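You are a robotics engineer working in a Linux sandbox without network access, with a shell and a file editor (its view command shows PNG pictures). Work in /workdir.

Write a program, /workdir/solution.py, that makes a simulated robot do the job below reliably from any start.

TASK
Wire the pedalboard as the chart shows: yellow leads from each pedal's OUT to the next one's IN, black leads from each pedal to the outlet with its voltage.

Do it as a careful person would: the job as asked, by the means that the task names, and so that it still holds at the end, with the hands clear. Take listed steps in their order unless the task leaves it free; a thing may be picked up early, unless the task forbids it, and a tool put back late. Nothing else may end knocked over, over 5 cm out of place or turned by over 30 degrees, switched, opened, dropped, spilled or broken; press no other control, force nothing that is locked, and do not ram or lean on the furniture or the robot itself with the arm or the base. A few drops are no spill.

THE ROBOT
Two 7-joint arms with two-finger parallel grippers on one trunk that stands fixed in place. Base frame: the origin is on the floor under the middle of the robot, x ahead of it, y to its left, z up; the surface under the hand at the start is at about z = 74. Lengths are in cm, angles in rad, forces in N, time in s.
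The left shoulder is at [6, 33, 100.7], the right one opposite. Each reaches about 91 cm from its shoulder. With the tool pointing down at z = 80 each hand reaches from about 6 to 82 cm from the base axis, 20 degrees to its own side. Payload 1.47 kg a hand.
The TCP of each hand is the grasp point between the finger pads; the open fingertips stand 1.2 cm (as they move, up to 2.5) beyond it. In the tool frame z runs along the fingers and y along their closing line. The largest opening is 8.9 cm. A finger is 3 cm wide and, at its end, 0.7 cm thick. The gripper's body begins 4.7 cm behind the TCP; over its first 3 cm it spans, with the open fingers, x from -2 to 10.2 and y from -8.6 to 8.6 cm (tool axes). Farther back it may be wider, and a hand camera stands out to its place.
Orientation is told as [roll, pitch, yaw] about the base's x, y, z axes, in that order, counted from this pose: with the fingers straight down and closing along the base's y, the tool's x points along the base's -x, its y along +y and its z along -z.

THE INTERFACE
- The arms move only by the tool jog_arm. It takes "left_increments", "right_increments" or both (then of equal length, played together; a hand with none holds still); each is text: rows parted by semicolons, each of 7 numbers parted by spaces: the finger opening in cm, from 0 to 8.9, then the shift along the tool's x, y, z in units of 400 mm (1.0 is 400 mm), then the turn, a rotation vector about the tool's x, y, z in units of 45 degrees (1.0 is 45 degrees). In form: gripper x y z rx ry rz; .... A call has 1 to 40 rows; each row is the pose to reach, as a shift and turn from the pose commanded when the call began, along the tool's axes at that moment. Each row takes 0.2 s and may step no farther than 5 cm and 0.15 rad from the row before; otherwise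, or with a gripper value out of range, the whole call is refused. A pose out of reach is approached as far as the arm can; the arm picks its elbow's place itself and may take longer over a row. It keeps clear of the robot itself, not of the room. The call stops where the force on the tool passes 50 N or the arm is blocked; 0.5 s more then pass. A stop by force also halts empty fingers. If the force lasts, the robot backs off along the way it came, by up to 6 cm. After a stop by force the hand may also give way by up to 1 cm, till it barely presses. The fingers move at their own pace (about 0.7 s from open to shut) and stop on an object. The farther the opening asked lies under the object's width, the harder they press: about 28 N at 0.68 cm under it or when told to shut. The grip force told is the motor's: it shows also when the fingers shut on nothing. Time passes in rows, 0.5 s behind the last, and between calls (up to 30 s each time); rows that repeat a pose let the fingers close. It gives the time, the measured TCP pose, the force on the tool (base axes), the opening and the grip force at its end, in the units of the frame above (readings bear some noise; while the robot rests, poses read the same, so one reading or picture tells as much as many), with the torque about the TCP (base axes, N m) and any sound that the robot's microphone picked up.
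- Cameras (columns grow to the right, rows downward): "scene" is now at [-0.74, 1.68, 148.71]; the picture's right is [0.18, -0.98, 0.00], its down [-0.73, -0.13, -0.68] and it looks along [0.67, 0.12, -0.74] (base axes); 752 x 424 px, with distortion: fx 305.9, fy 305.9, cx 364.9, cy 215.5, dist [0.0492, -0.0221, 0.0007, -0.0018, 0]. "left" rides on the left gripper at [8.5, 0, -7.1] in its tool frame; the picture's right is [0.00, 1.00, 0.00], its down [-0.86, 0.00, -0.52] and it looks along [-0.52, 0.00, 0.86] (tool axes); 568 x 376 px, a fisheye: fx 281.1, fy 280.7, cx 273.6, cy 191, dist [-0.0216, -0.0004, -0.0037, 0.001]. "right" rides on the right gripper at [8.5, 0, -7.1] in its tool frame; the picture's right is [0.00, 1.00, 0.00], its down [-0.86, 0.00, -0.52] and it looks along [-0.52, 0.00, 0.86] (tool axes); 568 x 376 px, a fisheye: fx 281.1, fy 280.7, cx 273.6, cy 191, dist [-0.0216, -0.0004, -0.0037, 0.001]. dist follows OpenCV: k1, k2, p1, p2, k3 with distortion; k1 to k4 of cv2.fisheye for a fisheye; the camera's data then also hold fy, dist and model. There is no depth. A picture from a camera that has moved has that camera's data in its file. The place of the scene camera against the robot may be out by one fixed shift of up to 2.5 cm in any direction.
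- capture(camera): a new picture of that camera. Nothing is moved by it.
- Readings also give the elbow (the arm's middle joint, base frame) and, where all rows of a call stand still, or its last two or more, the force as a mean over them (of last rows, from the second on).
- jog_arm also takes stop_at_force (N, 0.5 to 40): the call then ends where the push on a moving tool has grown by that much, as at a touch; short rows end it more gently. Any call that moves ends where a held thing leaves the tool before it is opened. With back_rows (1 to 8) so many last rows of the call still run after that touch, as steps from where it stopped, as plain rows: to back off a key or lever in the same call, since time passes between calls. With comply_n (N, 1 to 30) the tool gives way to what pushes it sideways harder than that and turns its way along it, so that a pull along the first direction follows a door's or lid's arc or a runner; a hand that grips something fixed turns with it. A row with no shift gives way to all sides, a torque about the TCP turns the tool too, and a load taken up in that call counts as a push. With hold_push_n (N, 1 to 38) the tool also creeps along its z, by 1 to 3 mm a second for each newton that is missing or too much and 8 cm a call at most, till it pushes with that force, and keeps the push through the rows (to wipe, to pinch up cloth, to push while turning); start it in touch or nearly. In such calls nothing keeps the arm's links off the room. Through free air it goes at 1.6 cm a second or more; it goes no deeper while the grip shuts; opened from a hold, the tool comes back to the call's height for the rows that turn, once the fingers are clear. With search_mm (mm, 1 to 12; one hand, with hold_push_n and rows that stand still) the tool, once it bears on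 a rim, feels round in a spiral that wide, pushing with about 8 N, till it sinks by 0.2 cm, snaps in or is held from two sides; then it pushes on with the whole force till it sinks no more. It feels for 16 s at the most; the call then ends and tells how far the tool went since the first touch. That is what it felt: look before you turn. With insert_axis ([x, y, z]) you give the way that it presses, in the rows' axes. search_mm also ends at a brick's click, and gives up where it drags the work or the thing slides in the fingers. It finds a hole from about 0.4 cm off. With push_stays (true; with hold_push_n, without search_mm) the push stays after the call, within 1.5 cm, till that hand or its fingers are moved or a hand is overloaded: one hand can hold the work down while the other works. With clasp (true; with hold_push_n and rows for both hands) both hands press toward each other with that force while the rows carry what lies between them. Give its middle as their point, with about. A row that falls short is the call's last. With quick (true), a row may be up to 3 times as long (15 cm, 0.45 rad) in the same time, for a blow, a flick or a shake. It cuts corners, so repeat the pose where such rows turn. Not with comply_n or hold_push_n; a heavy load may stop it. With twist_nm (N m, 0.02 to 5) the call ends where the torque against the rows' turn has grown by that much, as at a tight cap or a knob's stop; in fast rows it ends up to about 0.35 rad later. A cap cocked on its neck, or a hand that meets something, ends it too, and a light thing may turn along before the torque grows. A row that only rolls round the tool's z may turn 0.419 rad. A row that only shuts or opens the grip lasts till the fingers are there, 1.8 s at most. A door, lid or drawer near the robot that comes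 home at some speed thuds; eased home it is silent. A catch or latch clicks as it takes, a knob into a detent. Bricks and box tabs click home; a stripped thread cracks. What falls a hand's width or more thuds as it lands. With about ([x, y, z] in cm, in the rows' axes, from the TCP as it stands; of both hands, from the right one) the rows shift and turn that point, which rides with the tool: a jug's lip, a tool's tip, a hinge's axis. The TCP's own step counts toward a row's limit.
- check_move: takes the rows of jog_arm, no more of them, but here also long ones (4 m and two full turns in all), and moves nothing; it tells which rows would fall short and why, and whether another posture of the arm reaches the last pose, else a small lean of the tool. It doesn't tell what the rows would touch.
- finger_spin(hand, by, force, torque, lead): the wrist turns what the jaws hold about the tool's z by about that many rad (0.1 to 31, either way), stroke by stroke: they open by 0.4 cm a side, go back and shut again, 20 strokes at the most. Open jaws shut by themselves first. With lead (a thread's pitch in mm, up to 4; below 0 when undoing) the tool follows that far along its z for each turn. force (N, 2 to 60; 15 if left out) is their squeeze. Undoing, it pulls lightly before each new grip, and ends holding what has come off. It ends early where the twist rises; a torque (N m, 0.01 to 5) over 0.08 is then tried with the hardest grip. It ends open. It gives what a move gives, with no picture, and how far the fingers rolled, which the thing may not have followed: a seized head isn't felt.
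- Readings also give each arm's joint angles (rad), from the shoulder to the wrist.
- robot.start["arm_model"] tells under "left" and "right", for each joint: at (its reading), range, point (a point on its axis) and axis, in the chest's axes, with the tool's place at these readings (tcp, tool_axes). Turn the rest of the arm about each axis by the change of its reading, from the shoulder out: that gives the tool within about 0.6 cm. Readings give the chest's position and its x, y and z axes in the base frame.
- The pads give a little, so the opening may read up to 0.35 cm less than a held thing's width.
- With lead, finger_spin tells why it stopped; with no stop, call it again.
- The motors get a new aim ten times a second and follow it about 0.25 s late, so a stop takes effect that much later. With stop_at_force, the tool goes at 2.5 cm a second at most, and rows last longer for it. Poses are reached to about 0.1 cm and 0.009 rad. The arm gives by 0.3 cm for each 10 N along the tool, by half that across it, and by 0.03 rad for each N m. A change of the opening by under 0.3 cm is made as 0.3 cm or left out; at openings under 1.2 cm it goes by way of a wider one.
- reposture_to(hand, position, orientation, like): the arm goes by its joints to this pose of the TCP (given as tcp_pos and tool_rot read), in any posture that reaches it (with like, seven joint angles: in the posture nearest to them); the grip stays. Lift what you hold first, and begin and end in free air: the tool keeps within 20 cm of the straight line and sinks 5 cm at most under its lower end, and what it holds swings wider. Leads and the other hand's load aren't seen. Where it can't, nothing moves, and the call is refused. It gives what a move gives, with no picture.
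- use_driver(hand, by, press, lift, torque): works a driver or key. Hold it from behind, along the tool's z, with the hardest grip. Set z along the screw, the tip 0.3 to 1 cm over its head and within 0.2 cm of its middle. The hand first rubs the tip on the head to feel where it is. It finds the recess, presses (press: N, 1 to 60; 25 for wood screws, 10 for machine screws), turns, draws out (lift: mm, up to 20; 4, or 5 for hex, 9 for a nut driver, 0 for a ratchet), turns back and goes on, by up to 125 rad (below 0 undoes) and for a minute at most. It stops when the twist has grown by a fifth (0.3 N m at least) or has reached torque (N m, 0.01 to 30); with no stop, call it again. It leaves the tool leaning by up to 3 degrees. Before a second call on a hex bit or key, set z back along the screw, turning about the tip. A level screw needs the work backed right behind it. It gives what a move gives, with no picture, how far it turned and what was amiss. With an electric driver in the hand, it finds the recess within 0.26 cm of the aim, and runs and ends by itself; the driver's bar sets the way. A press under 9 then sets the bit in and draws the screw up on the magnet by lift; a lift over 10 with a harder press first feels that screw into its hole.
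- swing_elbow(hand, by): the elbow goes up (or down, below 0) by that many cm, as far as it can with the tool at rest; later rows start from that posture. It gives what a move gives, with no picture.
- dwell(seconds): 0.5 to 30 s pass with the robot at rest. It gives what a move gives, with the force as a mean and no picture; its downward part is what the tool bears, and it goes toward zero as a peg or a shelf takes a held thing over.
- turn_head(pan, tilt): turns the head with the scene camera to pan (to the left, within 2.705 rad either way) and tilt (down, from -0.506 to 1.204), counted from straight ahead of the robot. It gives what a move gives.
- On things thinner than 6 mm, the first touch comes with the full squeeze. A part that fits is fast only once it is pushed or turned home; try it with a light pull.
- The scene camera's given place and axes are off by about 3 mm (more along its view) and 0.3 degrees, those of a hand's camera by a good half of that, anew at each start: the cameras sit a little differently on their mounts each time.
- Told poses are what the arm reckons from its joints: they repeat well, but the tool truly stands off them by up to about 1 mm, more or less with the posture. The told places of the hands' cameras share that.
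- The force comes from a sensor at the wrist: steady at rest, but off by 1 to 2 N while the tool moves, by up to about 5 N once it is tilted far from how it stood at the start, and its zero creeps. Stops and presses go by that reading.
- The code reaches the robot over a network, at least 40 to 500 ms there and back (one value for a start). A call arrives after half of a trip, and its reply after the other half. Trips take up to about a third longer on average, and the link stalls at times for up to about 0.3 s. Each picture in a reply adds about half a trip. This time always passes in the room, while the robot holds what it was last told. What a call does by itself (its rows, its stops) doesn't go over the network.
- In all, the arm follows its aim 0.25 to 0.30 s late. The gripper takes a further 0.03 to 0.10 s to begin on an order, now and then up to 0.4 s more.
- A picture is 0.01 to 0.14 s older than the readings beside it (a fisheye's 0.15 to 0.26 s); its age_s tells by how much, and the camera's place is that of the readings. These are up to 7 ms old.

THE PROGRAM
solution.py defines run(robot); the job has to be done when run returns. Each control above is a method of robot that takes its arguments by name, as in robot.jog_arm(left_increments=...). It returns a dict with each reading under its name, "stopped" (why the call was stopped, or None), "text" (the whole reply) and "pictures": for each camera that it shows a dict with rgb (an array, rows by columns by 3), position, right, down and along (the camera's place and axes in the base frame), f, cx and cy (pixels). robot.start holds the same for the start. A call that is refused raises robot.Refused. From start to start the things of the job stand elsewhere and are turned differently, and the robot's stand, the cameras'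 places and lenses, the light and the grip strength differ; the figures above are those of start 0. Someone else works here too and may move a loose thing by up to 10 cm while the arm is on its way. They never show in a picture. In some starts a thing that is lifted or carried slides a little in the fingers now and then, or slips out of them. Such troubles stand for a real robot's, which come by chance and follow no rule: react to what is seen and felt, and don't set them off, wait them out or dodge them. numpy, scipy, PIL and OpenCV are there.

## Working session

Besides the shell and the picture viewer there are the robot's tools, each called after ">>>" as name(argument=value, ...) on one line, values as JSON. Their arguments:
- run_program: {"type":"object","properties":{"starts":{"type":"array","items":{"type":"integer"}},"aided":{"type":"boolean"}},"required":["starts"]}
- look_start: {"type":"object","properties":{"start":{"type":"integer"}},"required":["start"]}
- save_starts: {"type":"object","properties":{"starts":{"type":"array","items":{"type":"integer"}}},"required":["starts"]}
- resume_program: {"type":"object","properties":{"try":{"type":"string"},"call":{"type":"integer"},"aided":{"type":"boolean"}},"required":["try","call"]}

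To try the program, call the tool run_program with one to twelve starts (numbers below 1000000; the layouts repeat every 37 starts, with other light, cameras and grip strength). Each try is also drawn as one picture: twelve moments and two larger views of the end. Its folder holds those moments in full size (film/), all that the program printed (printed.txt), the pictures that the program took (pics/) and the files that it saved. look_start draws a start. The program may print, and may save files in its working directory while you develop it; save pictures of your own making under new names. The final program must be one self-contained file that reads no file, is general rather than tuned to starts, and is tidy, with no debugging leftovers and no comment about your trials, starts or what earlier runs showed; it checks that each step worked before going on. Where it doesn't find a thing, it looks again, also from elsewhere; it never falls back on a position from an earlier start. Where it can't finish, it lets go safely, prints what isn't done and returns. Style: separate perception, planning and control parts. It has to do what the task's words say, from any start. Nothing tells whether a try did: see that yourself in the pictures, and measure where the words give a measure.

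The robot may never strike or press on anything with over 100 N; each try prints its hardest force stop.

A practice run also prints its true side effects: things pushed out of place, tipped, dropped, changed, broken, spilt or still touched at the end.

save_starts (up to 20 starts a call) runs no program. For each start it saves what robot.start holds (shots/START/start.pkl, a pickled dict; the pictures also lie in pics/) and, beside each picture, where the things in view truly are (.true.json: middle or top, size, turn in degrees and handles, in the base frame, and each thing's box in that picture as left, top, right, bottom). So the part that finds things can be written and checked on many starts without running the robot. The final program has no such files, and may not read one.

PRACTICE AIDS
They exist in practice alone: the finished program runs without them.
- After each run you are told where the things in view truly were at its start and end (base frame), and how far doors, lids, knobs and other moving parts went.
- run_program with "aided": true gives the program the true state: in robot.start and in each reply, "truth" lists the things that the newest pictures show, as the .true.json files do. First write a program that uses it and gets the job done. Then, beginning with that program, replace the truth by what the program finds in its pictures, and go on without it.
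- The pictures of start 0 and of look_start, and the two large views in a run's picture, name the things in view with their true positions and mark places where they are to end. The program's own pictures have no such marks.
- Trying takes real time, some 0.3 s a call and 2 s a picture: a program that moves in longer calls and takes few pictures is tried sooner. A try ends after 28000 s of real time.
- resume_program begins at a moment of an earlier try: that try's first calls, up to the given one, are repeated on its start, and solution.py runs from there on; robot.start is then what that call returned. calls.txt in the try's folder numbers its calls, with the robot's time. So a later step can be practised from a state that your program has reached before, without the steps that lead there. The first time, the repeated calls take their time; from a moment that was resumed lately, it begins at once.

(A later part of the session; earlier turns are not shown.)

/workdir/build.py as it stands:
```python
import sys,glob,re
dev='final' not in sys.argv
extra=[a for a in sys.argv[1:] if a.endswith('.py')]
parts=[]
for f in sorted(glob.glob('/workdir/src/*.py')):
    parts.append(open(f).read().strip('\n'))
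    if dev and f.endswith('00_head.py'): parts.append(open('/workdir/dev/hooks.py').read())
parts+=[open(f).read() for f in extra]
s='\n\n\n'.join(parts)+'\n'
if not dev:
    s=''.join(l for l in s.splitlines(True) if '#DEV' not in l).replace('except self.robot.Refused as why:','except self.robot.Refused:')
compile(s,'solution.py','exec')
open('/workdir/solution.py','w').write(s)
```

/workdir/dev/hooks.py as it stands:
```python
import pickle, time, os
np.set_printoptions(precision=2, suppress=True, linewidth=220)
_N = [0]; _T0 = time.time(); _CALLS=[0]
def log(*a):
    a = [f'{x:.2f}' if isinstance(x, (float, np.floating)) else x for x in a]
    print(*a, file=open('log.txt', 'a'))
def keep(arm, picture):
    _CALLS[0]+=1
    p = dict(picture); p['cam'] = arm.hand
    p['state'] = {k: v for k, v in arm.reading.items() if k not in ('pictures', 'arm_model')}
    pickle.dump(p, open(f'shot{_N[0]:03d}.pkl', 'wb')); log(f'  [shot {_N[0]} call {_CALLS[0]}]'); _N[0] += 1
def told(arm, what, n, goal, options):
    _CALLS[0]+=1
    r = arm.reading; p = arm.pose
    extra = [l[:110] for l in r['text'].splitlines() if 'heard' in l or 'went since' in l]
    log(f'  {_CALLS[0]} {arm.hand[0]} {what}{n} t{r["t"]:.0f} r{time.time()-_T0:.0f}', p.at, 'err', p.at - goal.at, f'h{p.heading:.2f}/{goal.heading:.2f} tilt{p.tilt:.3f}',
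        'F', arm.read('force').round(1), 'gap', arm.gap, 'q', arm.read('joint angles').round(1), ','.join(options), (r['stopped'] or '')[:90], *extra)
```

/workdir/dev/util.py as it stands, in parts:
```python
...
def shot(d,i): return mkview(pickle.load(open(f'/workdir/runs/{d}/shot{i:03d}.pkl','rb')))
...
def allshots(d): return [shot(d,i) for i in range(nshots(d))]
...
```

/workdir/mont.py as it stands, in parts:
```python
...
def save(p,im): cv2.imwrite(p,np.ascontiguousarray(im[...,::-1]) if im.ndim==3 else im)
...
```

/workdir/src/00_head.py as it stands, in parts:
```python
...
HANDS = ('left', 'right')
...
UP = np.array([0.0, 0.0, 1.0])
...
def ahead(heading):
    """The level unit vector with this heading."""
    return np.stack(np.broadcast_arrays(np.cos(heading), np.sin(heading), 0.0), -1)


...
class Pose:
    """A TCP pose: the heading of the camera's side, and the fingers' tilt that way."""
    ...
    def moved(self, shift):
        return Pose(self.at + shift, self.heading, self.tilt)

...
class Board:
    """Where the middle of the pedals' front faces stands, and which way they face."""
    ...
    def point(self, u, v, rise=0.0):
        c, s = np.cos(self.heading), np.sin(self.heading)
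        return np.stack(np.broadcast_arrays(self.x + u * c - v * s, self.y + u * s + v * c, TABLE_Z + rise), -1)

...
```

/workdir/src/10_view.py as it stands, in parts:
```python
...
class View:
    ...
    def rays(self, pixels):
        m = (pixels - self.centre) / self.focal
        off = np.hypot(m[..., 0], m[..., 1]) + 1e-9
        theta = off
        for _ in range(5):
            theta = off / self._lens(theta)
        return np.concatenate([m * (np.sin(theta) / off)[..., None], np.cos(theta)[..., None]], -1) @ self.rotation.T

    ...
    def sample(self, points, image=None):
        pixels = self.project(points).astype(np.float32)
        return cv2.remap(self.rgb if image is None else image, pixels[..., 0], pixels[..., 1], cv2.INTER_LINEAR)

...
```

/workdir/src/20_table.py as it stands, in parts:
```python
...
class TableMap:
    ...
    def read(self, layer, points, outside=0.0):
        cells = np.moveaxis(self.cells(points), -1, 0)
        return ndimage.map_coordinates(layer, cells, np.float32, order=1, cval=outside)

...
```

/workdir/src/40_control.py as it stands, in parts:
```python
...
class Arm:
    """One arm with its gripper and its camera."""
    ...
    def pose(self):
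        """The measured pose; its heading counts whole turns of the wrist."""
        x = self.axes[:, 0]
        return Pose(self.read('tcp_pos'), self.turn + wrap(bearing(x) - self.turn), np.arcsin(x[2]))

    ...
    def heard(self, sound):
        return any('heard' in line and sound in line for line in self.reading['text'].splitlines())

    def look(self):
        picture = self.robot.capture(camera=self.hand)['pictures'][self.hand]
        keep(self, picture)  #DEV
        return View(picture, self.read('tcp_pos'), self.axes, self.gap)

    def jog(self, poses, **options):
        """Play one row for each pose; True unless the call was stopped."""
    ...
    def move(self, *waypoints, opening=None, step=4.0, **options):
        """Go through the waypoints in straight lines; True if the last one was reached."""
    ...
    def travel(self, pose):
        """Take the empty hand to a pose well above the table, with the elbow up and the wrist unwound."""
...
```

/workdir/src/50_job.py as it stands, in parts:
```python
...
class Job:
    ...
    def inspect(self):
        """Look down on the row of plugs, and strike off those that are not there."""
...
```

```bash
cd /workdir; grep -e STEP -e shot runs/013_start26/log.txt | cut -c1-200
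```

```text
  [shot 0 call 1]
STEP 0.40 at 0.37 F [ 0.5 -0.4 -0.3] T [0.06 0.07 0.01] tilt 0.101 1.41 []
STEP 0.80 at 0.81 F [ 0.3 -0.3 -0.1] T [0.05 0.04 0.01] tilt 0.104 1.41 []
STEP 1.20 at 1.23 F [ 1.  -2.9 -1. ] T [ 0.02  0.09 -0.11] tilt 0.101 1.41 []
STEP 1.60 at 1.57 F [-0.9 -3.9  0.5] T [-0.05  0.04 -0.15] tilt 0.103 1.41 []
STEP 2.00 at 1.81 F [-4.8 -3.9  2.7] T [-0.07 -0.01 -0.19] tilt 0.101 1.41 []
STEP 2.30 at 1.94 F [-12.8  -5.2   6.5] T [-0.06  0.03 -0.18] tilt 0.093 1.41 []
STEP 2.50 at 2.10 F [-19.7  -6.8   7.9] T [-0.12  0.28 -0.22] tilt 0.089 1.41 []
STEP 2.60 at 2.13 F [-27.2  -6.6   9.9] T [-0.06  0.57 -0.38] tilt 0.087 1.41 []
STEP 2.70 at 2.79 F [-23.7  -9.1   5.2] T [-0.13  0.51 -0.27] tilt 0.096 1.41 []
STEP 2.80 at 2.79 F [-23.5  -9.8   4.9] T [-0.14  0.62 -0.25] tilt 0.100 1.41 []
STEP 2.90 at 3.03 F [-19.2  -9.1   0. ] T [-0.12  0.47 -0.32] tilt 0.103 1.41 []
STEP 3.00 at 3.04 F [-17.5  -9.3  -1.1] T [-0.13  0.51 -0.29] tilt 0.101 1.41 []
STEP 3.10 at 3.06 F [-18.5  -9.8  -2. ] T [-0.11  0.49 -0.42] tilt 0.099 1.41 []
STEP 3.20 at 3.32 F [-14.7  -9.1  -4.2] T [-0.1   0.47 -0.41] tilt 0.103 1.41 []
STEP 3.30 at 3.32 F [-14.9  -8.8  -4. ] T [-0.11  0.43 -0.35] tilt 0.103 1.41 []
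STEP 3.40 at 3.36 F [-15.8  -7.5  -3.7] T [-0.12  0.35 -0.36] tilt 0.104 1.41 []
STEP 3.50 at 3.46 F [-16.8  -7.5  -3.6] T [-0.07  0.23 -0.35] tilt 0.101 1.41 []
STEP 3.60 at 3.60 F [-16.7  -6.2  -3. ] T [-0.06  0.32 -0.33] tilt 0.101 1.41 []
STEP 3.70 at 3.65 F [-18.4  -4.9  -2.3] T [-0.02  0.36 -0.32] tilt 0.101 1.41 []
STEP 3.80 at 4.14 F [-9.4 -2.1 -6.3] T [ 0.    0.33 -0.22] tilt 0.108 1.41 []
STEP 3.90 at 4.15 F [-5.9  0.2 -7.7] T [ 0.04  0.25 -0.28] tilt 0.108 1.41 []
STEP 4.00 at 4.16 F [-2.9  2.2 -9.1] T [ 0.09  0.19 -0.17] tilt 0.103 1.41 []
STEP 4.10 at 4.16 F [-1.6  3.6 -9.8] T [ 0.12  0.17 -0.21] tilt 0.103 1.41 []
STEP 4.20 at 4.16 F [ -2.1   6.2 -11. ] T [ 0.15  0.14 -0.23] tilt 0.103 1.41 []
STEP 4.30 at 4.16 F [ -3.5   9.1 -10.1] T [ 0.2   0.06 -0.24] tilt 0.101 1.41 []
STEP 4.40 at 4.17 F [-9.4 11.3 -7.2] T [ 0.19  0.03 -0.25] tilt 0.098 1.41 []
  [shot 1 call 28]
STEP 4.20 at 4.17 F [-9.9 12.3 -6.8] T [ 0.21  0.1  -0.15] tilt 0.097 1.41 []
STEP 4.00 at 4.17 F [ -5.1  13.9 -10.2] T [0.29 0.2  0.01] tilt 0.096 1.41 []
STEP 3.80 at 4.07 F [  0.2  12.6 -12.4] T [0.28 0.29 0.09] tilt 0.101 1.41 []
STEP 3.60 at 3.66 F [  1.8   9.9 -12.9] T [0.26 0.27 0.23] tilt 0.112 1.41 []
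STEP 3.40 at 3.47 F [  3.3   6.2 -14. ] T [0.19 0.23 0.17] tilt 0.105 1.41 []
STEP 3.20 at 3.27 F [  4.6   1.5 -14.2] T [0.17 0.17 0.15] tilt 0.103 1.41 []
STEP 3.00 at 3.01 F [  5.5  -2.5 -15.4] T [0.04 0.02 0.14] tilt 0.103 1.41 []
  [shot 2 call 36]
```

```bash
cd /workdir; python - <<'E'
from dev.util import *
import inspect,mont as M
print(inspect.getsource(M))
V=allshots('013_start26')
ims=[cv2.resize(v.rgb[40:300,130:420].astype(np.uint8),None,fx=1.8,fy=1.8,interpolation=cv2.INTER_CUBIC) for v in V]
save(np.hstack(ims),'v/a.png') if True else 0
E
```

```text
import sys, cv2, numpy as np, pickle
def load(s): return pickle.load(open(f'shots/{s}/start.pkl','rb'))
def mont(ims, n):
    h=max(i.shape[0] for i in ims); w=max(i.shape[1] for i in ims)
    rows=(len(ims)+n-1)//n
    out=np.zeros((rows*h,n*w,3),np.uint8)
    for k,i in enumerate(ims):
        if i.ndim==2: i=np.dstack([i]*3)
        out[(k//n)*h:(k//n)*h+i.shape[0],(k%n)*w:(k%n)*w+i.shape[1]]=i
    return out
def save(p,im): cv2.imwrite(p,np.ascontiguousarray(im[...,::-1]) if im.ndim==3 else im)
if __name__=='__main__':
    for g in range(4):
        ims=[]
        for s in range(g*10,min(37,g*10+10)):
            im=load(s)['pictures']['scene']['rgb'][30:330,130:630].copy()
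            cv2.putText(im,str(s),(5,20),0,0.7,(255,0,0),2)
            ims.append(im)
        save(f'v/m{g}.png',mont(ims,3))
    s=load(0)
    for c in ['scene','left','right']:
        save(f'v/s0_{c}.png',cv2.resize(s['pictures'][c]['rgb'],None,fx=2.5,fy=2.5,interpolation=cv2.INTER_CUBIC))
Traceback (most recent call last):
  File "<stdin>", line 6, in <module>
  File "/workdir/mont.py", line 11, in save
    def save(p,im): cv2.imwrite(p,np.ascontiguousarray(im[...,::-1]) if im.ndim==3 else im)
                                                                        ^^^^^^^
AttributeError: 'str' object has no attribute 'ndim'
```

```bash
cd /workdir; python - <<'E'
from dev.util import *
V=allshots('013_start26')
ims=[cv2.resize(v.rgb[20:260,150:400].astype(np.uint8),None,fx=2,fy=2,interpolation=cv2.INTER_CUBIC) for v in V]
save('v/a.png',np.hstack(ims))
E
```

```text
(no output)
```

View /workdir/v/a.png

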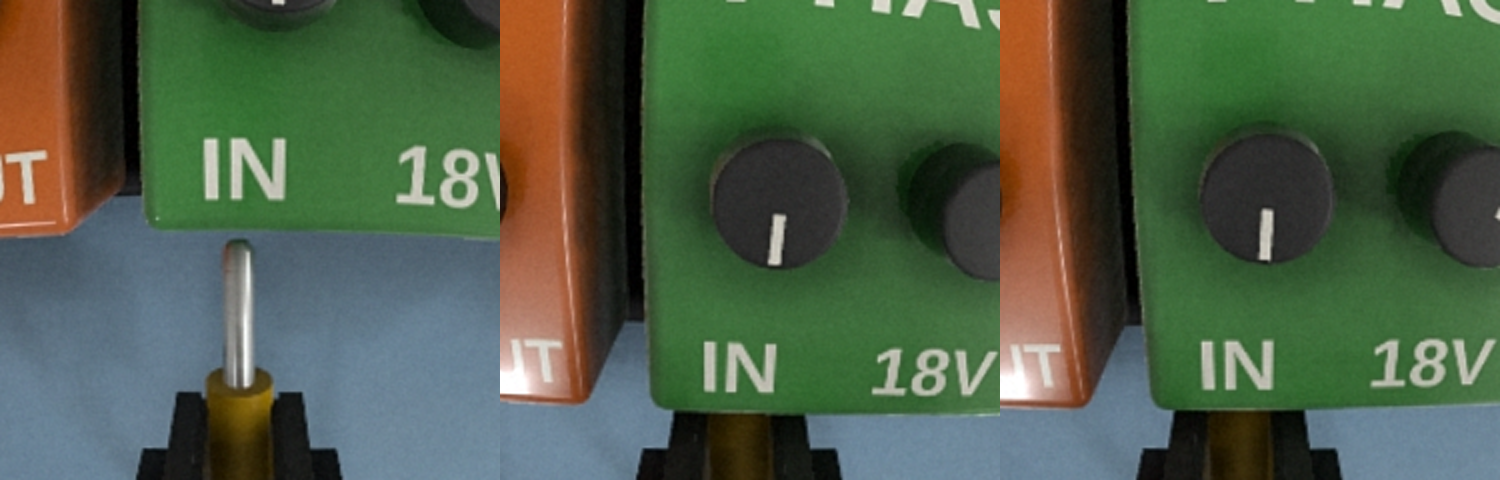

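```bash
cd /workdir; python - <<'E'
from dev.util import *
V=allshots('013_start26')
for v,(c,r) in zip(V,[(240,231),(740-500,411),(1240-1000,408)]):
    px=np.array([c/2+150,r/2+20.]); ray=v.rays(px)
    for z in (80.9,81.0,81.1):
        p=v.position+ray*(z-v.position[2])/ray[2]
        print(z,p,'tcp',v.tcp,p-v.tcp)
E
grep -e HOLD -e BOARD runs/012_start26/log.txt | head -5; grep -i -e "pedal" -e "board" runs/013_start26/printed.txt | head
```

```text
80.9 [54.18 28.32 80.9 ] tcp [48.36 28.28 80.65] [5.82 0.04 0.25]
81.0 [54.2  28.31 81.  ] tcp [48.36 28.28 80.65] [5.84 0.03 0.35]
81.1 [54.23 28.31 81.1 ] tcp [48.36 28.28 80.65] [5.87 0.03 0.45]
80.9 [55.37 28.51 80.9 ] tcp [52.53 28.43 80.64] [2.84 0.08 0.26]
81.0 [55.43 28.51 81.  ] tcp [52.53 28.43 80.64] [2.9  0.08 0.36]
81.1 [55.5  28.51 81.1 ] tcp [52.53 28.43 80.64] [2.97 0.08 0.46]
80.9 [54.22 28.03 80.9 ] tcp [51.37 27.94 80.71] [2.85 0.09 0.19]
81.0 [54.28 28.02 81.  ] tcp [51.37 27.94 80.71] [2.91 0.08 0.29]
81.1 [54.34 28.02 81.1 ] tcp [51.37 27.94 80.71] [2.97 0.08 0.39]
BOARD right Board(x=np.float64(54.466932280493474), y=np.float64(12.69371837535541), heading=np.float64(-0.007125648730217096))
BOARD left Board(x=np.float64(54.18335742274813), y=np.float64(13.109391236855501), heading=np.float64(-0.002802190640422396))
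HOLD 1.41 [1.98 0.   2.2 ] [-0.   -0.22]
HOLD 1.41 [ 1.98 -0.11  2.19] [ 0.06 -0.02]
HOLD 1.36 [ 2.01 -0.13  2.24] [ 0.1  -0.04]
```

```bash
cd /workdir; for s in 0 1 13 26; do echo == $s; grep -B1 INSERT runs/012_start$s/log.txt | grep -v '^--' | python -c "
import sys,re
L=sys.stdin.read().splitlines()
for a,b in list(zip(L[::2],L[1::2]))[:14]:
    m=re.search(r'first touch: (\[.*?\])',a); f=re.search(r'F (\[.*?\])',a); t=re.search(r't(\d+) r',a)
    print(a.split()[:2],b,m and m.group(1),f.group(1),'sank' in a, re.findall('heard.*',a))
"; done
```

```text
== 0
['30', 'l'] INSERT PHASER IN True off [ 0.06 -0.06 -0.  ] tilt -0.03 yaw 0.00 [1.28, -0.04, 0.01] [-1.7 -0.5 -0.5] True ['heard: snap']
['66', 'l'] INSERT FUZZ OUT True off [ 3.85  0.55 -0.09] tilt -0.04 yaw -0.08 [5.06, 0.61, -0.06] [-0.7 -1.2  0.2] True ['heard: snap']
['86', 'l'] INSERT DELAY IN True off [ 1.96  0.59 -0.07] tilt -0.05 yaw -0.08 [3.68, 0.58, 0.07] [ 3.5 -1.9 -2.4] True ['heard: snap']
['105', 'l'] INSERT PHASER OUT True off [ 3.69  0.52 -0.05] tilt -0.06 yaw -0.08 [3.92, 0.54, 0.03] [-0.7 -0.4 -1.1] True ['heard: snap']
['124', 'r'] INSERT DELAY OUT False off [-0.02  0.52 -0.03] tilt -0.01 yaw -0.03 [0.49, 0.17, 0.1] [-7.1  1.4 -2.9] False []
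['251', 'l'] INSERT FUZZ 9V True off [ 6.11  0.38 -0.  ] tilt -0.03 yaw -0.05 [1.95, 0.21, 0.06] [-8.5 -0.3  1. ] False ['heard: snap']
['269', 'l'] INSERT POWER 9V True off [ 4.33  0.52 -0.01] tilt -0.04 yaw -0.04 [1.06, 0.55, 0.04] [-1.5 -0.4  1.5] True ['heard: snap']
['323', 'r'] INSERT REVERB 24V False off [ 5.72 -0.35  0.15] tilt -0.03 yaw 0.00 [5.22, -0.39, 0.32] [-1.2  0.3 -0.1] True []
['424', 'l'] INSERT POWER 24V False off [ 5.94 -0.19  0.03] tilt -0.01 yaw -0.00 [0.41, -0.02, 0.01] [-10.    0.8   0.5] False []
['524', 'r'] INSERT DELAY OUT False off [ 4.42 -0.49 -0.19] tilt -0.00 yaw 0.00 [0.97, -0.65, -0.03] [-0.2  0.1 -0.3] False []
['761', 'l'] INSERT PHASER 18V False off [ 5.73 -0.34 -0.02] tilt -0.02 yaw -0.00 [0.53, -0.27, 0.05] [-0.8 -0.1 -0.1] True []
== 1
['32', 'l'] INSERT PHASER IN True off [ 0.1  -0.01 -0.01] tilt -0.04 yaw -0.01 [1.3, -0.03, 0.0] [-1.9  0.4 -0.5] True ['heard: snap']
['49', 'l'] INSERT FUZZ OUT True off [ 0.16  0.05 -0.03] tilt -0.07 yaw -0.01 [2.1, 0.01, 0.17] [-4.7  0.5 -0.8] True ['heard: snap']
['69', 'l'] INSERT DELAY IN True off [0.03 0.12 0.  ] tilt -0.03 yaw -0.01 [1.93, 0.0, -0.01] [-1.2  0.7 -0.2] True ['heard: snap']
['89', 'l'] INSERT PHASER OUT True off [ 0.14 -0.01  0.  ] tilt -0.04 yaw -0.00 [1.94, -0.02, 0.01] [-1.2 -0.9 -0.9] True ['heard: snap']
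['109', 'r'] INSERT REVERB IN False off [-0.75 -0.   -0.05] tilt -0.04 yaw 0.01 [1.14, -0.09, -0.02] [ 3.3  1.  -1.9] True []
['114', 'r'] INSERT REVERB IN False off [-2.61  0.36 -0.01] tilt -0.01 yaw 0.00 [1.04, -0.08, -0.02] [ 3.7  0.4 -3.3] True []
['251', 'l'] INSERT FUZZ 9V False off [ 5.9  -0.   -0.22] tilt -0.05 yaw -0.14 [6.8, -0.17, -0.22] [-10.7   1.8  -0.2] False []
['272', 'l'] INSERT POWER 9V False off [1.52 0.43 0.86] tilt -0.03 yaw -0.01 [0.52, 0.42, 0.86] [-9.7  0.6 -1.3] False []
['302', 'l'] INSERT PHASER 18V False off [5.63 0.14 0.13] tilt -0.04 yaw -0.06 [2.35, 0.16, 0.11] [-10.8  -0.7  -2.5] False []
['324', 'l'] INSERT POWER 18V False off [2.46 0.51 0.14] tilt -0.03 yaw -0.01 [0.57, 0.58, 0.22] [-1.6  0.3  0.1] True []
['352', 'r'] INSERT REVERB 24V False off [6.2  0.04 4.41] tilt 0.14 yaw 0.00 [8.07, -0.29, 1.59] [0.2 0.6 0.2] False []
['359', 'r'] INSERT REVERB 24V False off [ 5.78 -0.22  3.59] tilt -0.02 yaw 0.04 [6.91, -0.43, 0.76] [-5.6 -1.1  2.4] True []
['383', 'r'] INSERT POWER 24V False off [ 1.85  0.08 -0.11] tilt -0.01 yaw 0.00 [0.15, 0.02, -0.07] [-11.7  -4.    7.6] False []
['411', 'r'] INSERT DELAY 12V False off [-0.21  0.39  0.01] tilt -0.01 yaw 0.02 [0.49, 0.14, 0.13] [-10.1  11.2   1.3] False []
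== 13
['32', 'l'] INSERT PHASER IN True off [ 0.11 -0.03 -0.01] tilt -0.04 yaw 0.00 [1.31, -0.07, 0.04] [-0.7 -1.1 -0.2] True ['heard: snap']
['49', 'l'] INSERT FUZZ OUT True off [ 0.29 -0.01  0.  ] tilt -0.03 yaw -0.00 [1.45, -0.02, 0.01] [ 2.1 -0.3 -1.7] True ['heard: snap']
['70', 'r'] INSERT DELAY IN False off [-0.9  -0.03 -0.01] tilt -0.04 yaw 0.01 [0.94, -0.04, 0.03] [-1.1 -0.8  0.1] True []
['74', 'r'] INSERT DELAY IN True off [-0.17 -0.08  0.03] tilt -0.06 yaw 0.00 [1.96, -0.08, 0.11] [-1.7 -0.6 -0.5] True ['heard: snap']
['94', 'l'] INSERT PHASER OUT True off [0.1  0.05 0.  ] tilt -0.06 yaw -0.00 [2.05, -0.05, 0.16] [-5.4  1.4 -0.5] True ['heard: snap']
['112', 'r'] INSERT REVERB IN True off [-0.16 -0.06 -0.04] tilt -0.05 yaw 0.01 [2.06, -0.09, -0.02] [ 0.4 -0.9 -0.3] True ['heard: snap']
['130', 'r'] INSERT DELAY OUT True off [-0.09 -0.03  0.01] tilt -0.03 yaw -0.00 [1.85, -0.04, 0.02] [-0.1 -1.1 -0.7] True ['heard: snap']
['151', 'l'] INSERT FUZZ 9V True off [ 6.09  0.48 -0.11] tilt -0.05 yaw -0.08 [6.71, 0.46, -0.09] [-10.3   1.7  -0.4] False ['heard: snap']
['216', 'l'] INSERT POWER 9V False off [3.78 0.56 0.06] tilt -0.03 yaw -0.00 [0.6, 0.63, 0.16] [-0.9 -0.1  0. ] True []
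['239', 'l'] INSERT PHASER 18V True off [ 5.78  0.63 -0.1 ] tilt -0.03 yaw -0.07 [2.64, 0.71, -0.04] [-1.1 -0.3  0.2] True ['heard: snap']
['258', 'l'] INSERT POWER 18V False off [ 3.09 -0.27 -0.46] tilt -0.01 yaw -0.00 [0.0, -0.09, -0.43] [-7.6 -1.7  0.3] False []
['291', 'r'] INSERT REVERB 24V False off [-0.64  0.3  -0.49] tilt -0.01 yaw 0.00 [0.07, 0.25, -0.32] [-8.2 -1.5  0.4] False []
['295', 'r'] INSERT REVERB 24V False off [-0.64  0.21 -0.54] tilt -0.01 yaw -0.01 [0.05, 0.11, -0.47] [-8.1 -2.4  0. ] False []
['330', 'r'] INSERT REVERB 24V False off [-0.63  0.52 -0.01] tilt -0.01 yaw 0.00 [0.11, 0.43, 0.08] [-7.5  0.1 -2.1] False []
== 26
['32', 'l'] INSERT PHASER IN False off [-0.62  0.   -0.  ] tilt -0.02 yaw 0.00 [1.15, 0.01, 0.0] [ 4.1 -0.5 -2.2] True []
['37', 'l'] INSERT PHASER IN False off [-0.84  0.02 -0.16] tilt -0.18 yaw -0.02 [2.77, 0.24, -0.19] [ 3.5 -0.5 -2.5] True []
['95', 'l'] INSERT PHASER IN False off [-2.31  0.03  3.1 ] tilt -0.01 yaw -0.00 [0.82, 0.08, 0.27] [ 0.5 -0.6 -0.3] True []
['100', 'l'] INSERT PHASER IN False off [4.62 0.32 4.15] tilt -0.03 yaw 0.09 [7.99, 0.22, 1.41] [ 0.3 -0.2 -0.6] False []
['126', 'l'] INSERT FUZZ OUT False off [3.53 0.67 0.95] tilt -0.13 yaw -0.08 [7.0, 0.67, 1.07] [-18.7   1.9   5.1] False []
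['163', 'l'] INSERT PHASER IN False off [0.41 0.21 0.01] tilt -0.02 yaw 0.01 [0.06, 0.21, 0.1] [-11.3   4.1   2.2] False []
['184', 'l'] INSERT DELAY IN False off [-1.99  0.14 -0.05] tilt -0.02 yaw 0.00 [0.05, 0.17, 0.01] [-6.2  0.2 -2.6] False []
['187', 'l'] INSERT DELAY IN False off [-2.09 -0.66 -0.08] tilt -0.00 yaw -0.00 [-0.08, -0.65, -0.02] [-7.4  1.   1.9] False []
['212', 'l'] INSERT PHASER OUT False off [ 3.07 -0.05  0.13] tilt -0.02 yaw -0.01 [0.07, 0.14, 0.15] [-4.8 -3.3 -3.2] False []
['231', 'l'] INSERT DELAY IN False off [-1.88  0.36 -0.14] tilt -0.02 yaw -0.00 [0.07, 0.37, -0.02] [-5.6  0.  -2.4] False []
['234', 'l'] INSERT DELAY IN False off [-1.89  0.4  -0.46] tilt -0.01 yaw -0.01 [0.07, 0.5, -0.36] [-7.3 -0.7 -0.7] False []
['368', 'r'] INSERT DELAY OUT False off [ 0.12  0.36 -0.29] tilt -0.02 yaw -0.02 [0.1, 0.3, -0.24] [ -5.8 -10.2  -5.4] False []
['498', 'l'] INSERT FUZZ 9V False off [ 4.01  0.27 -0.02] tilt -0.01 yaw 0.00 [0.05, 0.27, 0.05] [-6.3  2.  -1.4] False []
['524', 'l'] INSERT POWER 9V False off [ 2.47  0.16 -0.52] tilt -0.02 yaw -0.00 [0.05, 0.19, -0.33] [-8.3  0.   0. ] False []
```

```bash
cd /workdir; python - <<'E'
from dev.util import *
V=[shot('012_start26',i) for i in range(4)]
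b=Board(54.3,12.9,-0.004)
u,v=np.meshgrid(np.arange(24,-4,-0.05),np.arange(32,-32,-0.05),indexing='ij')
ims=[]
for k in (0,1):
    im=V[k].sample(b.point(u,v,7.0)).astype(np.uint8).copy()
    for uu in range(0,24,2): cv2.line(im,(0,int((24-uu)*20)),(12,int((24-uu)*20)),(255,0,0)); cv2.putText(im,str(uu),(14,int((24-uu)*20)+4),0,0.4,(255,0,0))
    for vv in range(-30,31,2): cv2.line(im,(int((32-vv)*20),500),(int((32-vv)*20),510),(255,0,0)); cv2.putText(im,str(vv),(int((32-vv)*20)-8,522),0,0.4,(255,0,0))
    ims.append(im)
save('v/a.png',np.vstack(ims))
E
```

```text
(no output)
```

View /workdir/v/a.png

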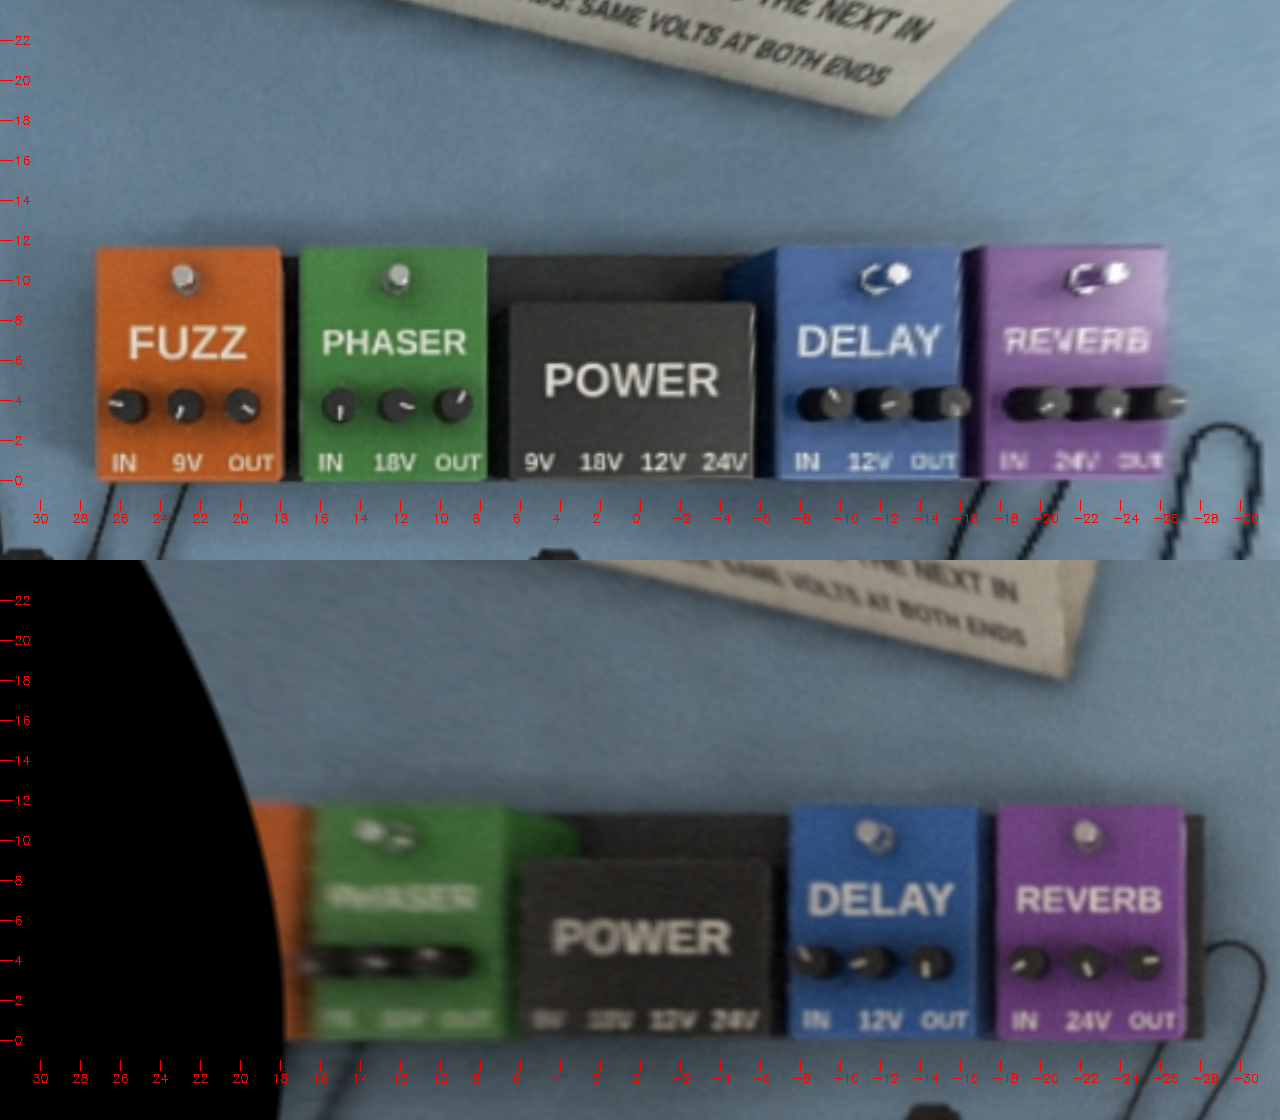

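```bash
cd /workdir; cat > dev/e9.py <<'E'
def nudge(arm,shift,turn=(0,0,0),n=3,**kw):
    A=arm.axes
    row=' '.join(f'{x:.6f}' for x in (arm.opening,*(A.T@shift/40),*(A.T@np.array(turn)/(np.pi/4))))
    arm.reading=arm.robot.jog_arm(**{arm.hand+'_increments':'; '.join([row]*n)},**kw)
def run(robot):
    arms=[Arm(robot,h) for h in HANDS]
    arm=min(arms,key=lambda a:a.gap); arm.opening=0.0; arm.turn=0.0
    oth=max(arms,key=lambda a:a.gap)
    b=Board(54.3,12.9,-0.004)
    spot=Pose(b.point(4.5,-4,7+2.5),0.0,0.0)
    oth.travel(spot.moved(10*UP))
    oth.move(spot.moved(1.0*UP),opening=0.0)
    oth.jog([oth.pose]*3,hold_push_n=30,push_stays=True)
    log(oth.reading['text'])
    p0=arm.pose; way=ahead(p0.heading); side=ahead(p0.heading+np.pi/2)
    F0,T0=arm.read('force'),arm.read('torque')
    F=np.zeros(3)
    def step(d):
        nonlocal F
        nudge(arm,d*way+0.6*(side*(F@side)/67+UP*F[2]/33))
        r=arm.reading; F=arm.read('force')-F0; T=arm.read('torque')-T0
        depth=(arm.pose.at-p0.at)@way
        lever=(way*(2.2+min(3,max(3.65-depth,0)+1.0))-2.0*UP)/100
        log('STEP at',arm.pose.at-p0.at,'F',F,'T',T,'couple',T-np.cross(lever,F),'tilt',f'{arm.pose.tilt:.3f} h {arm.pose.heading:.3f}',arm.gap,'other',r[oth.hand+'_force'],r[oth.hand+'_tcp_pos'],[l for l in r['text'].splitlines() if 'heard' in l])
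    for d in [0.4,0.4,0.3,0.2]+[0.1]*36:
        step(d if F[0]>-38 else 0)
        if arm.heard('snap'): arm.look()
    arm.look()
    for d in [-0.15]*16: step(d)
    arm.look()
E
python build.py dev/e9.py
```

```text
(no output)
```

>>> resume_program(try="012_start26", call=31)

```text
start 26: the program ran to its end; ended at 128 s after 61 calls; force stops 0; side effects: pb board is still touched; pb patch0 b is still touched; picture: runs/014_start26/film.png
truly, at the start (base frame, cm): patch lead middle [41.3, 21.3, 74.3]; patch plug middle [34.8, 28.4, 74.7], turned 11.0 degrees; patch plug middle [38.3, 30.4, 74.7], turned -6.0 degrees; patch lead middle [35.7, 5.5, 74.3]; patch plug middle [32.9, 14.6, 74.7], turned -13.0 degrees; patch plug middle [36.8, 15.0, 74.7], turned -73.0 degrees; patch lead middle [36.7, -10.4, 74.3]; patch plug middle [35.8, -0.9, 74.8], turned -55.0 degrees; patch plug middle [39.7, -1.3, 74.7], turned -19.0 degrees; power lead middle [47.2, 50.6, 74.3]; power plug middle [37.3, 48.6, 74.6], turned 72.0 degrees; power plug middle [37.3, 52.6, 74.6], turned -26.0 degrees; power lead middle [56.2, 38.3, 74.3]; power plug middle [46.2, 39.2, 74.6], turned 56.0 degrees; power plug middle [47.3, 43.1, 74.6], turned -48.0 degrees; power lead middle [53.2, -14.7, 74.2]
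truly, at the end (base frame, cm): patch lead middle [41.8, 28.6, 75.8]; patch plug middle [38.6, 40.1, 74.7], turned -176.0 degrees; patch plug middle [53.8, 28.2, 78.7], turned 102.0 degrees; patch lead middle [35.7, 5.5, 74.3]; patch plug middle [32.9, 14.6, 74.7], turned -13.0 degrees; patch plug middle [36.8, 15.0, 74.7], turned -73.0 degrees; patch lead middle [36.7, -10.4, 74.3]; patch plug middle [35.8, -0.9, 74.8], turned -55.0 degrees; patch plug middle [39.7, -1.3, 74.7], turned -19.0 degrees; power lead middle [47.2, 50.6, 74.3]; power plug middle [37.3, 48.6, 74.6], turned 72.0 degrees; power plug middle [37.3, 52.6, 74.6], turned -26.0 degrees; power lead middle [56.2, 38.3, 74.3]; power plug middle [46.2, 39.2, 74.6], turned 56.0 degrees; power plug middle [47.3, 43.1, 74.6], turned -48.0 degrees; power lead middle [53.2, -14.7, 74.2]
```

```bash
cd /workdir; cat runs/014_start26/log.txt | cut -c1-230
```

```text
  1 r travel0 t56 r13 [58.8   8.78 93.5 ] err [ 0.02 -0.1   0.  ] h-0.00/0.00 tilt0.000 F [0.4 0.2 0.3] gap 8.88 q [ 0.7  0.8  0.   1.  -0.   1.4  0.7]  
  2 r jog3 t58 r20 [58.81  8.95 84.58] err [0.03 0.07 0.08] h0.00/0.00 tilt0.000 F [-0.1 -0.1  0.2] gap 0.00 q [ 0.7  0.8  0.   1.1 -0.   1.1  0.7]  
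  3 r jog3 t59 r23 [58.9   9.02 83.32] err [ 0.09  0.07 -1.26] h0.00/0.00 tilt0.003 F [-0.4 -0.8  7.6] gap 0.00 q [ 0.7  0.9  0.   1.2 -0.   1.1  0.7] hold_push_n,push_stays 
t: 58.9
left_tcp_pos: [48.33, 28.23, 80.69]
left_tool_rot: [-0.002, 0.101, 3.142]
left_force: [0.7, -0.1, -0.7]
left_mean force: [0.57, -0.07, -0.57]
left_torque: [0.02, 0.09, 0.0]
left_finger_gap: 1.41
left_gripper_force: 28.1
left_joint angles: [0.454, 0.094, -0.332, 2.492, 0.037, 0.459, 0.093]
left_elbow: [13.71, 31.22, 129.39]
right_tcp_pos: [58.9, 9.02, 83.32]
right_tool_rot: [-0.002, 0.003, -3.14]
right_force: [-0.4, -0.8, 7.6]
right_mean force: [-0.09, -0.5, 3.3]
right_still pressing with: 30
right_torque: [-0.07, 0.11, 0.03]
right_finger_gap: 0.0
right_gripper_force: 22.5
right_joint angles: [0.661, 0.86, 0.016, 1.159, -0.014, 1.119, 0.675]
right_elbow: [26.2, -17.18, 115.8]
right joints allow a turn about the tool's z of: [2.618, -4.014]
chest position: [0.0, -0.03, 100.69]
chest axes: [[1.0, 0.0, 0.0001], [0.0, 1.0, 0.0], [-0.0001, 0.0, 1.0]]
head pan, tilt: [0.276, 0.983]
STEP at [ 0.35 -0.08  0.09] F [ 0.1  0.3 -0.1] T [-0.04  0.01 -0.01] couple [-0.05  0.01 -0.03] tilt 0.103 h 0.000 1.41 other [-10.0, -8.7, 27.0] [58.91, 9.02, 83.31] []
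STEP at [ 0.76 -0.08  0.09] F [0.3 0.2 0. ] T [-0.03  0.04 -0.01] couple [-0.03  0.05 -0.02] tilt 0.103 h 0.000 1.41 other [-9.6, -8.7, 27.4] [58.91, 9.03, 83.31] []
STEP at [ 1.05 -0.07  0.04] F [ 0.4 -0.9 -0.1] T [-0.02  0.06 -0.05] couple [-0.    0.06 -0.  ] tilt 0.101 h -0.002 1.41 other [-9.7, -8.6, 27.4] [58.91, 9.03, 83.31] []
STEP at [ 1.2  -0.12  0.07] F [-0.6 -1.  -0.9] T [-0.04  0.09 -0.06] couple [-0.02  0.03 -0.01] tilt 0.099 h -0.002 1.41 other [-9.8, -8.7, 27.4] [58.91, 9.03, 83.31] []
STEP at [ 1.34 -0.11  0.09] F [-0.3 -1.2 -1.2] T [-0.04  0.09 -0.07] couple [-0.02  0.02 -0.01] tilt 0.099 h -0.002 1.41 other [-9.5, -8.8, 27.5] [58.91, 9.03, 83.31] []
STEP at [ 1.44 -0.09  0.07] F [-0.3 -0.5 -0.9] T [-0.03  0.06 -0.03] couple [-0.02  0.01 -0.  ] tilt 0.101 h 0.000 1.41 other [-9.6, -8.6, 27.4] [58.92, 9.03, 83.31] []
STEP at [ 1.59 -0.12  0.01] F [-0.9 -0.6  2. ] T [ 0.01 -0.02 -0.02] couple [0.02 0.07 0.01] tilt 0.103 h -0.001 1.41 other [-9.4, -8.5, 27.4] [58.91, 9.03, 83.31] []
STEP at [ 1.66 -0.12  0.02] F [-0.6 -0.2  1.6] T [-0.02 -0.03 -0.02] couple [-0.02  0.04 -0.01] tilt 0.107 h -0.002 1.41 other [-9.5, -8.6, 27.4] [58.92, 9.03, 83.31] []
STEP at [ 1.7  -0.12  0.04] F [-2.4 -0.7  1.1] T [-0.01  0.04 -0.04] couple [ 0.    0.05 -0.  ] tilt 0.103 h -0.002 1.41 other [-9.5, -8.5, 27.3] [58.91, 9.03, 83.31] []
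STEP at [ 1.7  -0.12  0.04] F [-2.5 -0.8  1.1] T [ 0.    0.03 -0.05] couple [ 0.02  0.04 -0.01] tilt 0.103 h -0.002 1.41 other [-9.4, -8.4, 27.3] [58.92, 9.03, 83.31] []
STEP at [ 1.78 -0.09  0.05] F [-4.3  0.2  1.7] T [-0.03  0.01 -0.01] couple [-0.03  0.01 -0.02] tilt 0.101 h 0.000 1.41 other [-9.4, -8.4, 27.3] [58.91, 9.03, 83.31] []
STEP at [ 1.81 -0.09  0.05] F [-5.2  0.3  2.3] T [-0.01  0.02  0.  ] couple [-0.02  0.03 -0.02] tilt 0.101 h 0.000 1.41 other [-9.3, -8.4, 27.3] [58.91, 9.03, 83.31] []
STEP at [ 1.85 -0.13  0.05] F [-6.7  0.1  3. ] T [-0.02 -0.01 -0.01] couple [-0.02  0.01 -0.02] tilt 0.101 h -0.002 1.41 other [-9.1, -8.4, 27.3] [58.91, 9.03, 83.31] []
STEP at [ 1.86 -0.12  0.06] F [-6.4 -0.1  1.9] T [-0.03  0.04 -0.02] couple [-0.03  0.01 -0.02] tilt 0.098 h -0.002 1.41 other [-9.3, -8.3, 27.2] [58.92, 9.03, 83.31] []
STEP at [ 1.9  -0.11  0.07] F [-8.2 -0.5  2.5] T [-0.04  0.04 -0.04] couple [-0.03 -0.   -0.02] tilt 0.096 h -0.004 1.41 other [-9.2, -8.5, 27.2] [58.91, 9.03, 83.31] []
STEP at [ 2.1  -0.12  0.08] F [-5.6 -0.1  0.1] T [-0.01  0.14 -0.01] couple [-0.01  0.03 -0.01] tilt 0.095 h -0.002 1.41 other [-9.3, -8.5, 27.3] [58.92, 9.03, 83.31] []
STEP at [ 2.23 -0.11  0.08] F [-5.5 -0.7  1.1] T [-0.01  0.1  -0.04] couple [ 0.    0.04 -0.01] tilt 0.096 h -0.002 1.41 other [-9.4, -8.4, 27.1] [58.92, 9.03, 83.31] []
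STEP at [ 2.32 -0.11  0.08] F [-5.8 -0.7 -0.4] T [-0.04  0.14 -0.04] couple [-0.03  0.01 -0.01] tilt 0.095 h -0.002 1.41 other [-9.3, -8.5, 27.2] [58.92, 9.03, 83.31] []
STEP at [ 2.39 -0.1   0.09] F [-5.6 -0.8 -0.6] T [-0.03  0.16 -0.04] couple [-0.01  0.02 -0.  ] tilt 0.095 h -0.002 1.41 other [-9.4, -8.4, 27.2] [58.92, 9.03, 83.31] []
STEP at [ 2.46 -0.14  0.09] F [-6.9  0.4  0. ] T [-0.02  0.13  0.01] couple [-0.03 -0.01 -0.01] tilt 0.092 h -0.000 1.41 other [-9.3, -8.4, 27.2] [58.92, 9.03, 83.31] []
STEP at [ 2.49 -0.15  0.08] F [-8.7  0.9  2.3] T [-0.04  0.08  0.02] couple [-0.06  0.01 -0.02] tilt 0.094 h 0.002 1.41 other [-9.2, -8.4, 27.2] [58.92, 9.03, 83.31] []
STEP at [ 2.51 -0.14  0.09] F [-10.2   0.5   2. ] T [-0.03  0.13  0.  ] couple [-0.04  0.01 -0.02] tilt 0.093 h -0.000 1.41 other [-9.0, -8.3, 27.1] [58.92, 9.03, 83.31] []
STEP at [ 2.57 -0.12  0.1 ] F [-11.9   0.1   2.7] T [-0.04  0.11 -0.01] couple [-0.04 -0.01 -0.01] tilt 0.091 h 0.000 1.41 other [-9.0, -8.3, 27.1] [58.92, 9.03, 83.31] []
STEP at [ 2.57 -0.12  0.11] F [-11.1  -0.1   0.9] T [-0.03  0.16 -0.02] couple [-0.03 -0.02 -0.02] tilt 0.087 h -0.002 1.41 other [-9.1, -8.2, 27.1] [58.92, 9.03, 83.31] []
STEP at [ 2.59 -0.11  0.12] F [-12.8  -0.4   1.9] T [-0.05  0.18 -0.03] couple [-0.04  0.   -0.01] tilt 0.086 h -0.002 1.41 other [-8.9, -8.3, 27.0] [58.92, 9.03, 83.31] []
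STEP at [ 2.62 -0.13  0.12] F [-14.9   0.3   2.8] T [-0.02  0.15  0.  ] couple [-0.03 -0.03 -0.01] tilt 0.086 h 0.000 1.41 other [-9.0, -8.3, 27.0] [58.92, 9.03, 83.31] []
STEP at [ 2.63 -0.13  0.12] F [-16.9   0.    2.3] T [-0.01  0.14  0.  ] couple [-0.01 -0.1  -0.  ] tilt 0.084 h -0.002 1.41 other [-8.8, -8.0, 27.0] [58.92, 9.03, 83.31] []
STEP at [ 2.63 -0.13  0.13] F [-16.7   0.    2.1] T [-0.01  0.1   0.  ] couple [-0.01 -0.15 -0.  ] tilt 0.082 h -0.002 1.41 other [-9.0, -8.2, 26.8] [58.92, 9.03, 83.31] []
STEP at [ 2.65 -0.13  0.13] F [-18.8  -0.3   3.1] T [-0.03  0.14 -0.01] couple [-0.02 -0.11  0.  ] tilt 0.081 h -0.002 1.41 other [-8.7, -8.2, 26.8] [58.92, 9.03, 83.31] []
STEP at [ 2.66 -0.12  0.13] F [-20.3  -0.7   2.3] T [-0.04  0.18 -0.02] couple [-0.03 -0.13  0.01] tilt 0.079 h -0.002 1.41 other [-8.7, -8.1, 26.8] [58.92, 9.03, 83.31] []
STEP at [ 2.76 -0.11  0.12] F [-21.    0.1   2.4] T [-0.02  0.19 -0.01] couple [-0.02 -0.13 -0.01] tilt 0.077 h -0.002 1.41 other [-8.4, -7.8, 26.7] [58.92, 9.04, 83.31] []
STEP at [ 2.77 -0.11  0.12] F [-22.1   0.1   1.7] T [-0.02  0.25  0.  ] couple [-0.02 -0.12 -0.  ] tilt 0.073 h -0.002 1.41 other [-8.4, -7.9, 26.6] [58.92, 9.04, 83.31] []
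STEP at [ 3.05 -0.07  0.13] F [-17.4   0.1  -0.4] T [-0.03  0.34 -0.01] couple [-0.03 -0.02 -0.01] tilt 0.073 h -0.002 1.41 other [-6.3, -6.7, 25.9] [59.01, 9.07, 83.33] []
STEP at [ 3.2  -0.08  0.11] F [-16.2   0.5  -1. ] T [-0.05  0.35  0.  ] couple [-0.06 -0.01 -0.02] tilt 0.073 h -0.001 1.41 other [-6.4, -6.9, 25.8] [59.01, 9.07, 83.33] []
STEP at [ 3.2  -0.08  0.11] F [-17.3   0.8  -0.2] T [-0.03  0.35  0.01] couple [-0.05 -0.   -0.02] tilt 0.073 h -0.001 1.41 other [-6.3, -6.7, 25.7] [59.01, 9.07, 83.33] []
STEP at [ 3.32 -0.1   0.12] F [-17.    0.4  -0.8] T [-0.02  0.34  0.  ] couple [-0.03 -0.03 -0.01] tilt 0.073 h -0.001 1.41 other [-6.4, -6.9, 25.8] [59.01, 9.07, 83.33] []
STEP at [ 3.44 -0.09  0.12] F [-16.9   0.5  -1. ] T [-0.02  0.36  0.  ] couple [-0.03 -0.01 -0.02] tilt 0.073 h -0.001 1.41 other [-6.4, -6.7, 25.7] [59.01, 9.07, 83.33] []
STEP at [ 3.56 -0.08  0.12] F [-17.2   0.6  -0.7] T [-0.04  0.37  0.  ] couple [-0.05  0.   -0.02] tilt 0.073 h -0.001 1.41 other [-6.4, -6.8, 25.9] [59.01, 9.07, 83.33] []
STEP at [ 3.66 -0.06  0.11] F [-17.2   0.6  -0.6] T [-0.03  0.38  0.  ] couple [-0.04  0.02 -0.02] tilt 0.073 h -0.002 1.41 other [-6.2, -6.8, 25.8] [59.01, 9.07, 83.33] []
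STEP at [ 3.75 -0.07  0.11] F [-16.3  -0.7  -1. ] T [-0.03  0.37 -0.04] couple [-0.02  0.01 -0.02] tilt 0.073 h -0.004 1.41 other [-6.2, -6.7, 25.7] [59.01, 9.07, 83.33] []
  [shot 0 call 4]
STEP at [ 3.75 -0.08  0.1 ] F [-14.5  -0.4  -1.9] T [-0.01  0.37 -0.02] couple [-0.    0.02 -0.01] tilt 0.075 h -0.002 1.41 other [-6.4, -6.8, 25.9] [59.01, 9.07, 83.33] []
STEP at [ 3.75 -0.09  0.08] F [-11.8   0.6  -2.1] T [-0.02  0.33 -0.01] couple [-0.03  0.03 -0.03] tilt 0.079 h 0.000 1.41 other [-6.5, -6.8, 26.0] [59.01, 9.07, 83.33] []
STEP at [ 3.74 -0.08  0.08] F [-8.9 -0.3 -3.5] T [-0.04  0.34 -0.02] couple [-0.03  0.05 -0.01] tilt 0.082 h -0.002 1.41 other [-6.6, -6.9, 26.0] [59.01, 9.07, 83.33] []
STEP at [ 3.74 -0.08  0.06] F [-7.9  0.  -2.7] T [-0.02  0.28 -0.02] couple [-0.02  0.04 -0.02] tilt 0.084 h -0.002 1.41 other [-6.6, -7.0, 26.1] [59.01, 9.07, 83.33] []
STEP at [ 3.73 -0.08  0.05] F [-2.5 -0.5 -5.1] T [-0.05  0.28 -0.03] couple [-0.04  0.07 -0.01] tilt 0.087 h -0.002 1.41 other [-7.0, -7.1, 26.4] [59.01, 9.07, 83.33] []
STEP at [ 3.73 -0.08  0.04] F [-2.4 -0.2 -5. ] T [-0.02  0.29 -0.03] couple [-0.02  0.08 -0.02] tilt 0.091 h -0.002 1.41 other [-7.1, -7.1, 26.3] [59.01, 9.07, 83.33] []
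STEP at [ 3.72 -0.09  0.03] F [-1.5  2.  -6.6] T [0.02 0.32 0.03] couple [-0.02  0.08 -0.03] tilt 0.094 h 0.002 1.41 other [-7.2, -7.3, 26.6] [59.02, 9.07, 83.33] []
STEP at [ 3.71 -0.09  0.01] F [ 1.5  1.3 -5.5] T [-0.01  0.24  0.03] couple [-0.04  0.09 -0.01] tilt 0.100 h -0.000 1.41 other [-7.2, -7.2, 26.5] [59.02, 9.07, 83.33] []
STEP at [ 3.71 -0.08  0.  ] F [ 3.6  0.3 -4.4] T [-0.02  0.24  0.03] couple [-0.03  0.17  0.02] tilt 0.101 h 0.000 1.41 other [-7.2, -7.3, 26.4] [59.02, 9.07, 83.33] []
STEP at [ 3.7  -0.08  0.  ] F [ 8.   0.9 -6.5] T [-0.01  0.22  0.01] couple [-0.03  0.17 -0.02] tilt 0.105 h 0.000 1.41 other [-7.4, -7.4, 26.7] [59.02, 9.07, 83.33] []
STEP at [ 3.68 -0.09 -0.01] F [ 8.8  1.3 -5.3] T [0.02 0.16 0.  ] couple [-0.01  0.17 -0.04] tilt 0.108 h 0.001 1.41 other [-7.5, -7.5, 26.9] [59.02, 9.07, 83.33] []
STEP at [ 3.67 -0.08 -0.02] F [12.2  0.9 -5.6] T [-0.01  0.12  0.  ] couple [-0.03  0.18 -0.03] tilt 0.114 h -0.001 1.41 other [-7.6, -7.4, 26.7] [59.02, 9.07, 83.33] []
STEP at [ 3.66 -0.09 -0.02] F [13.   1.3 -4.5] T [ 0.01  0.05 -0.01] couple [-0.02  0.17 -0.05] tilt 0.117 h -0.000 1.41 other [-7.5, -7.3, 26.8] [59.02, 9.07, 83.33] []
STEP at [ 3.65 -0.08 -0.03] F [15.1  0.4 -3.8] T [-0.01  0.03  0.  ] couple [-0.02  0.21 -0.01] tilt 0.122 h 0.000 1.41 other [-7.6, -7.5, 26.7] [59.02, 9.07, 83.33] []
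STEP at [ 3.64 -0.08 -0.03] F [18.2  1.2 -3.7] T [ 0.   -0.04 -0.01] couple [-0.02  0.21 -0.05] tilt 0.127 h 0.001 1.41 other [-7.6, -7.3, 26.9] [59.02, 9.07, 83.33] []
STEP at [ 3.54 -0.09 -0.05] F [18.5  0.4 -4.1] T [-0.04 -0.06 -0.01] couple [-0.05  0.17 -0.02] tilt 0.127 h 0.001 1.41 other [-7.8, -7.3, 26.9] [59.02, 9.07, 83.33] []
  [shot 1 call 5]
```

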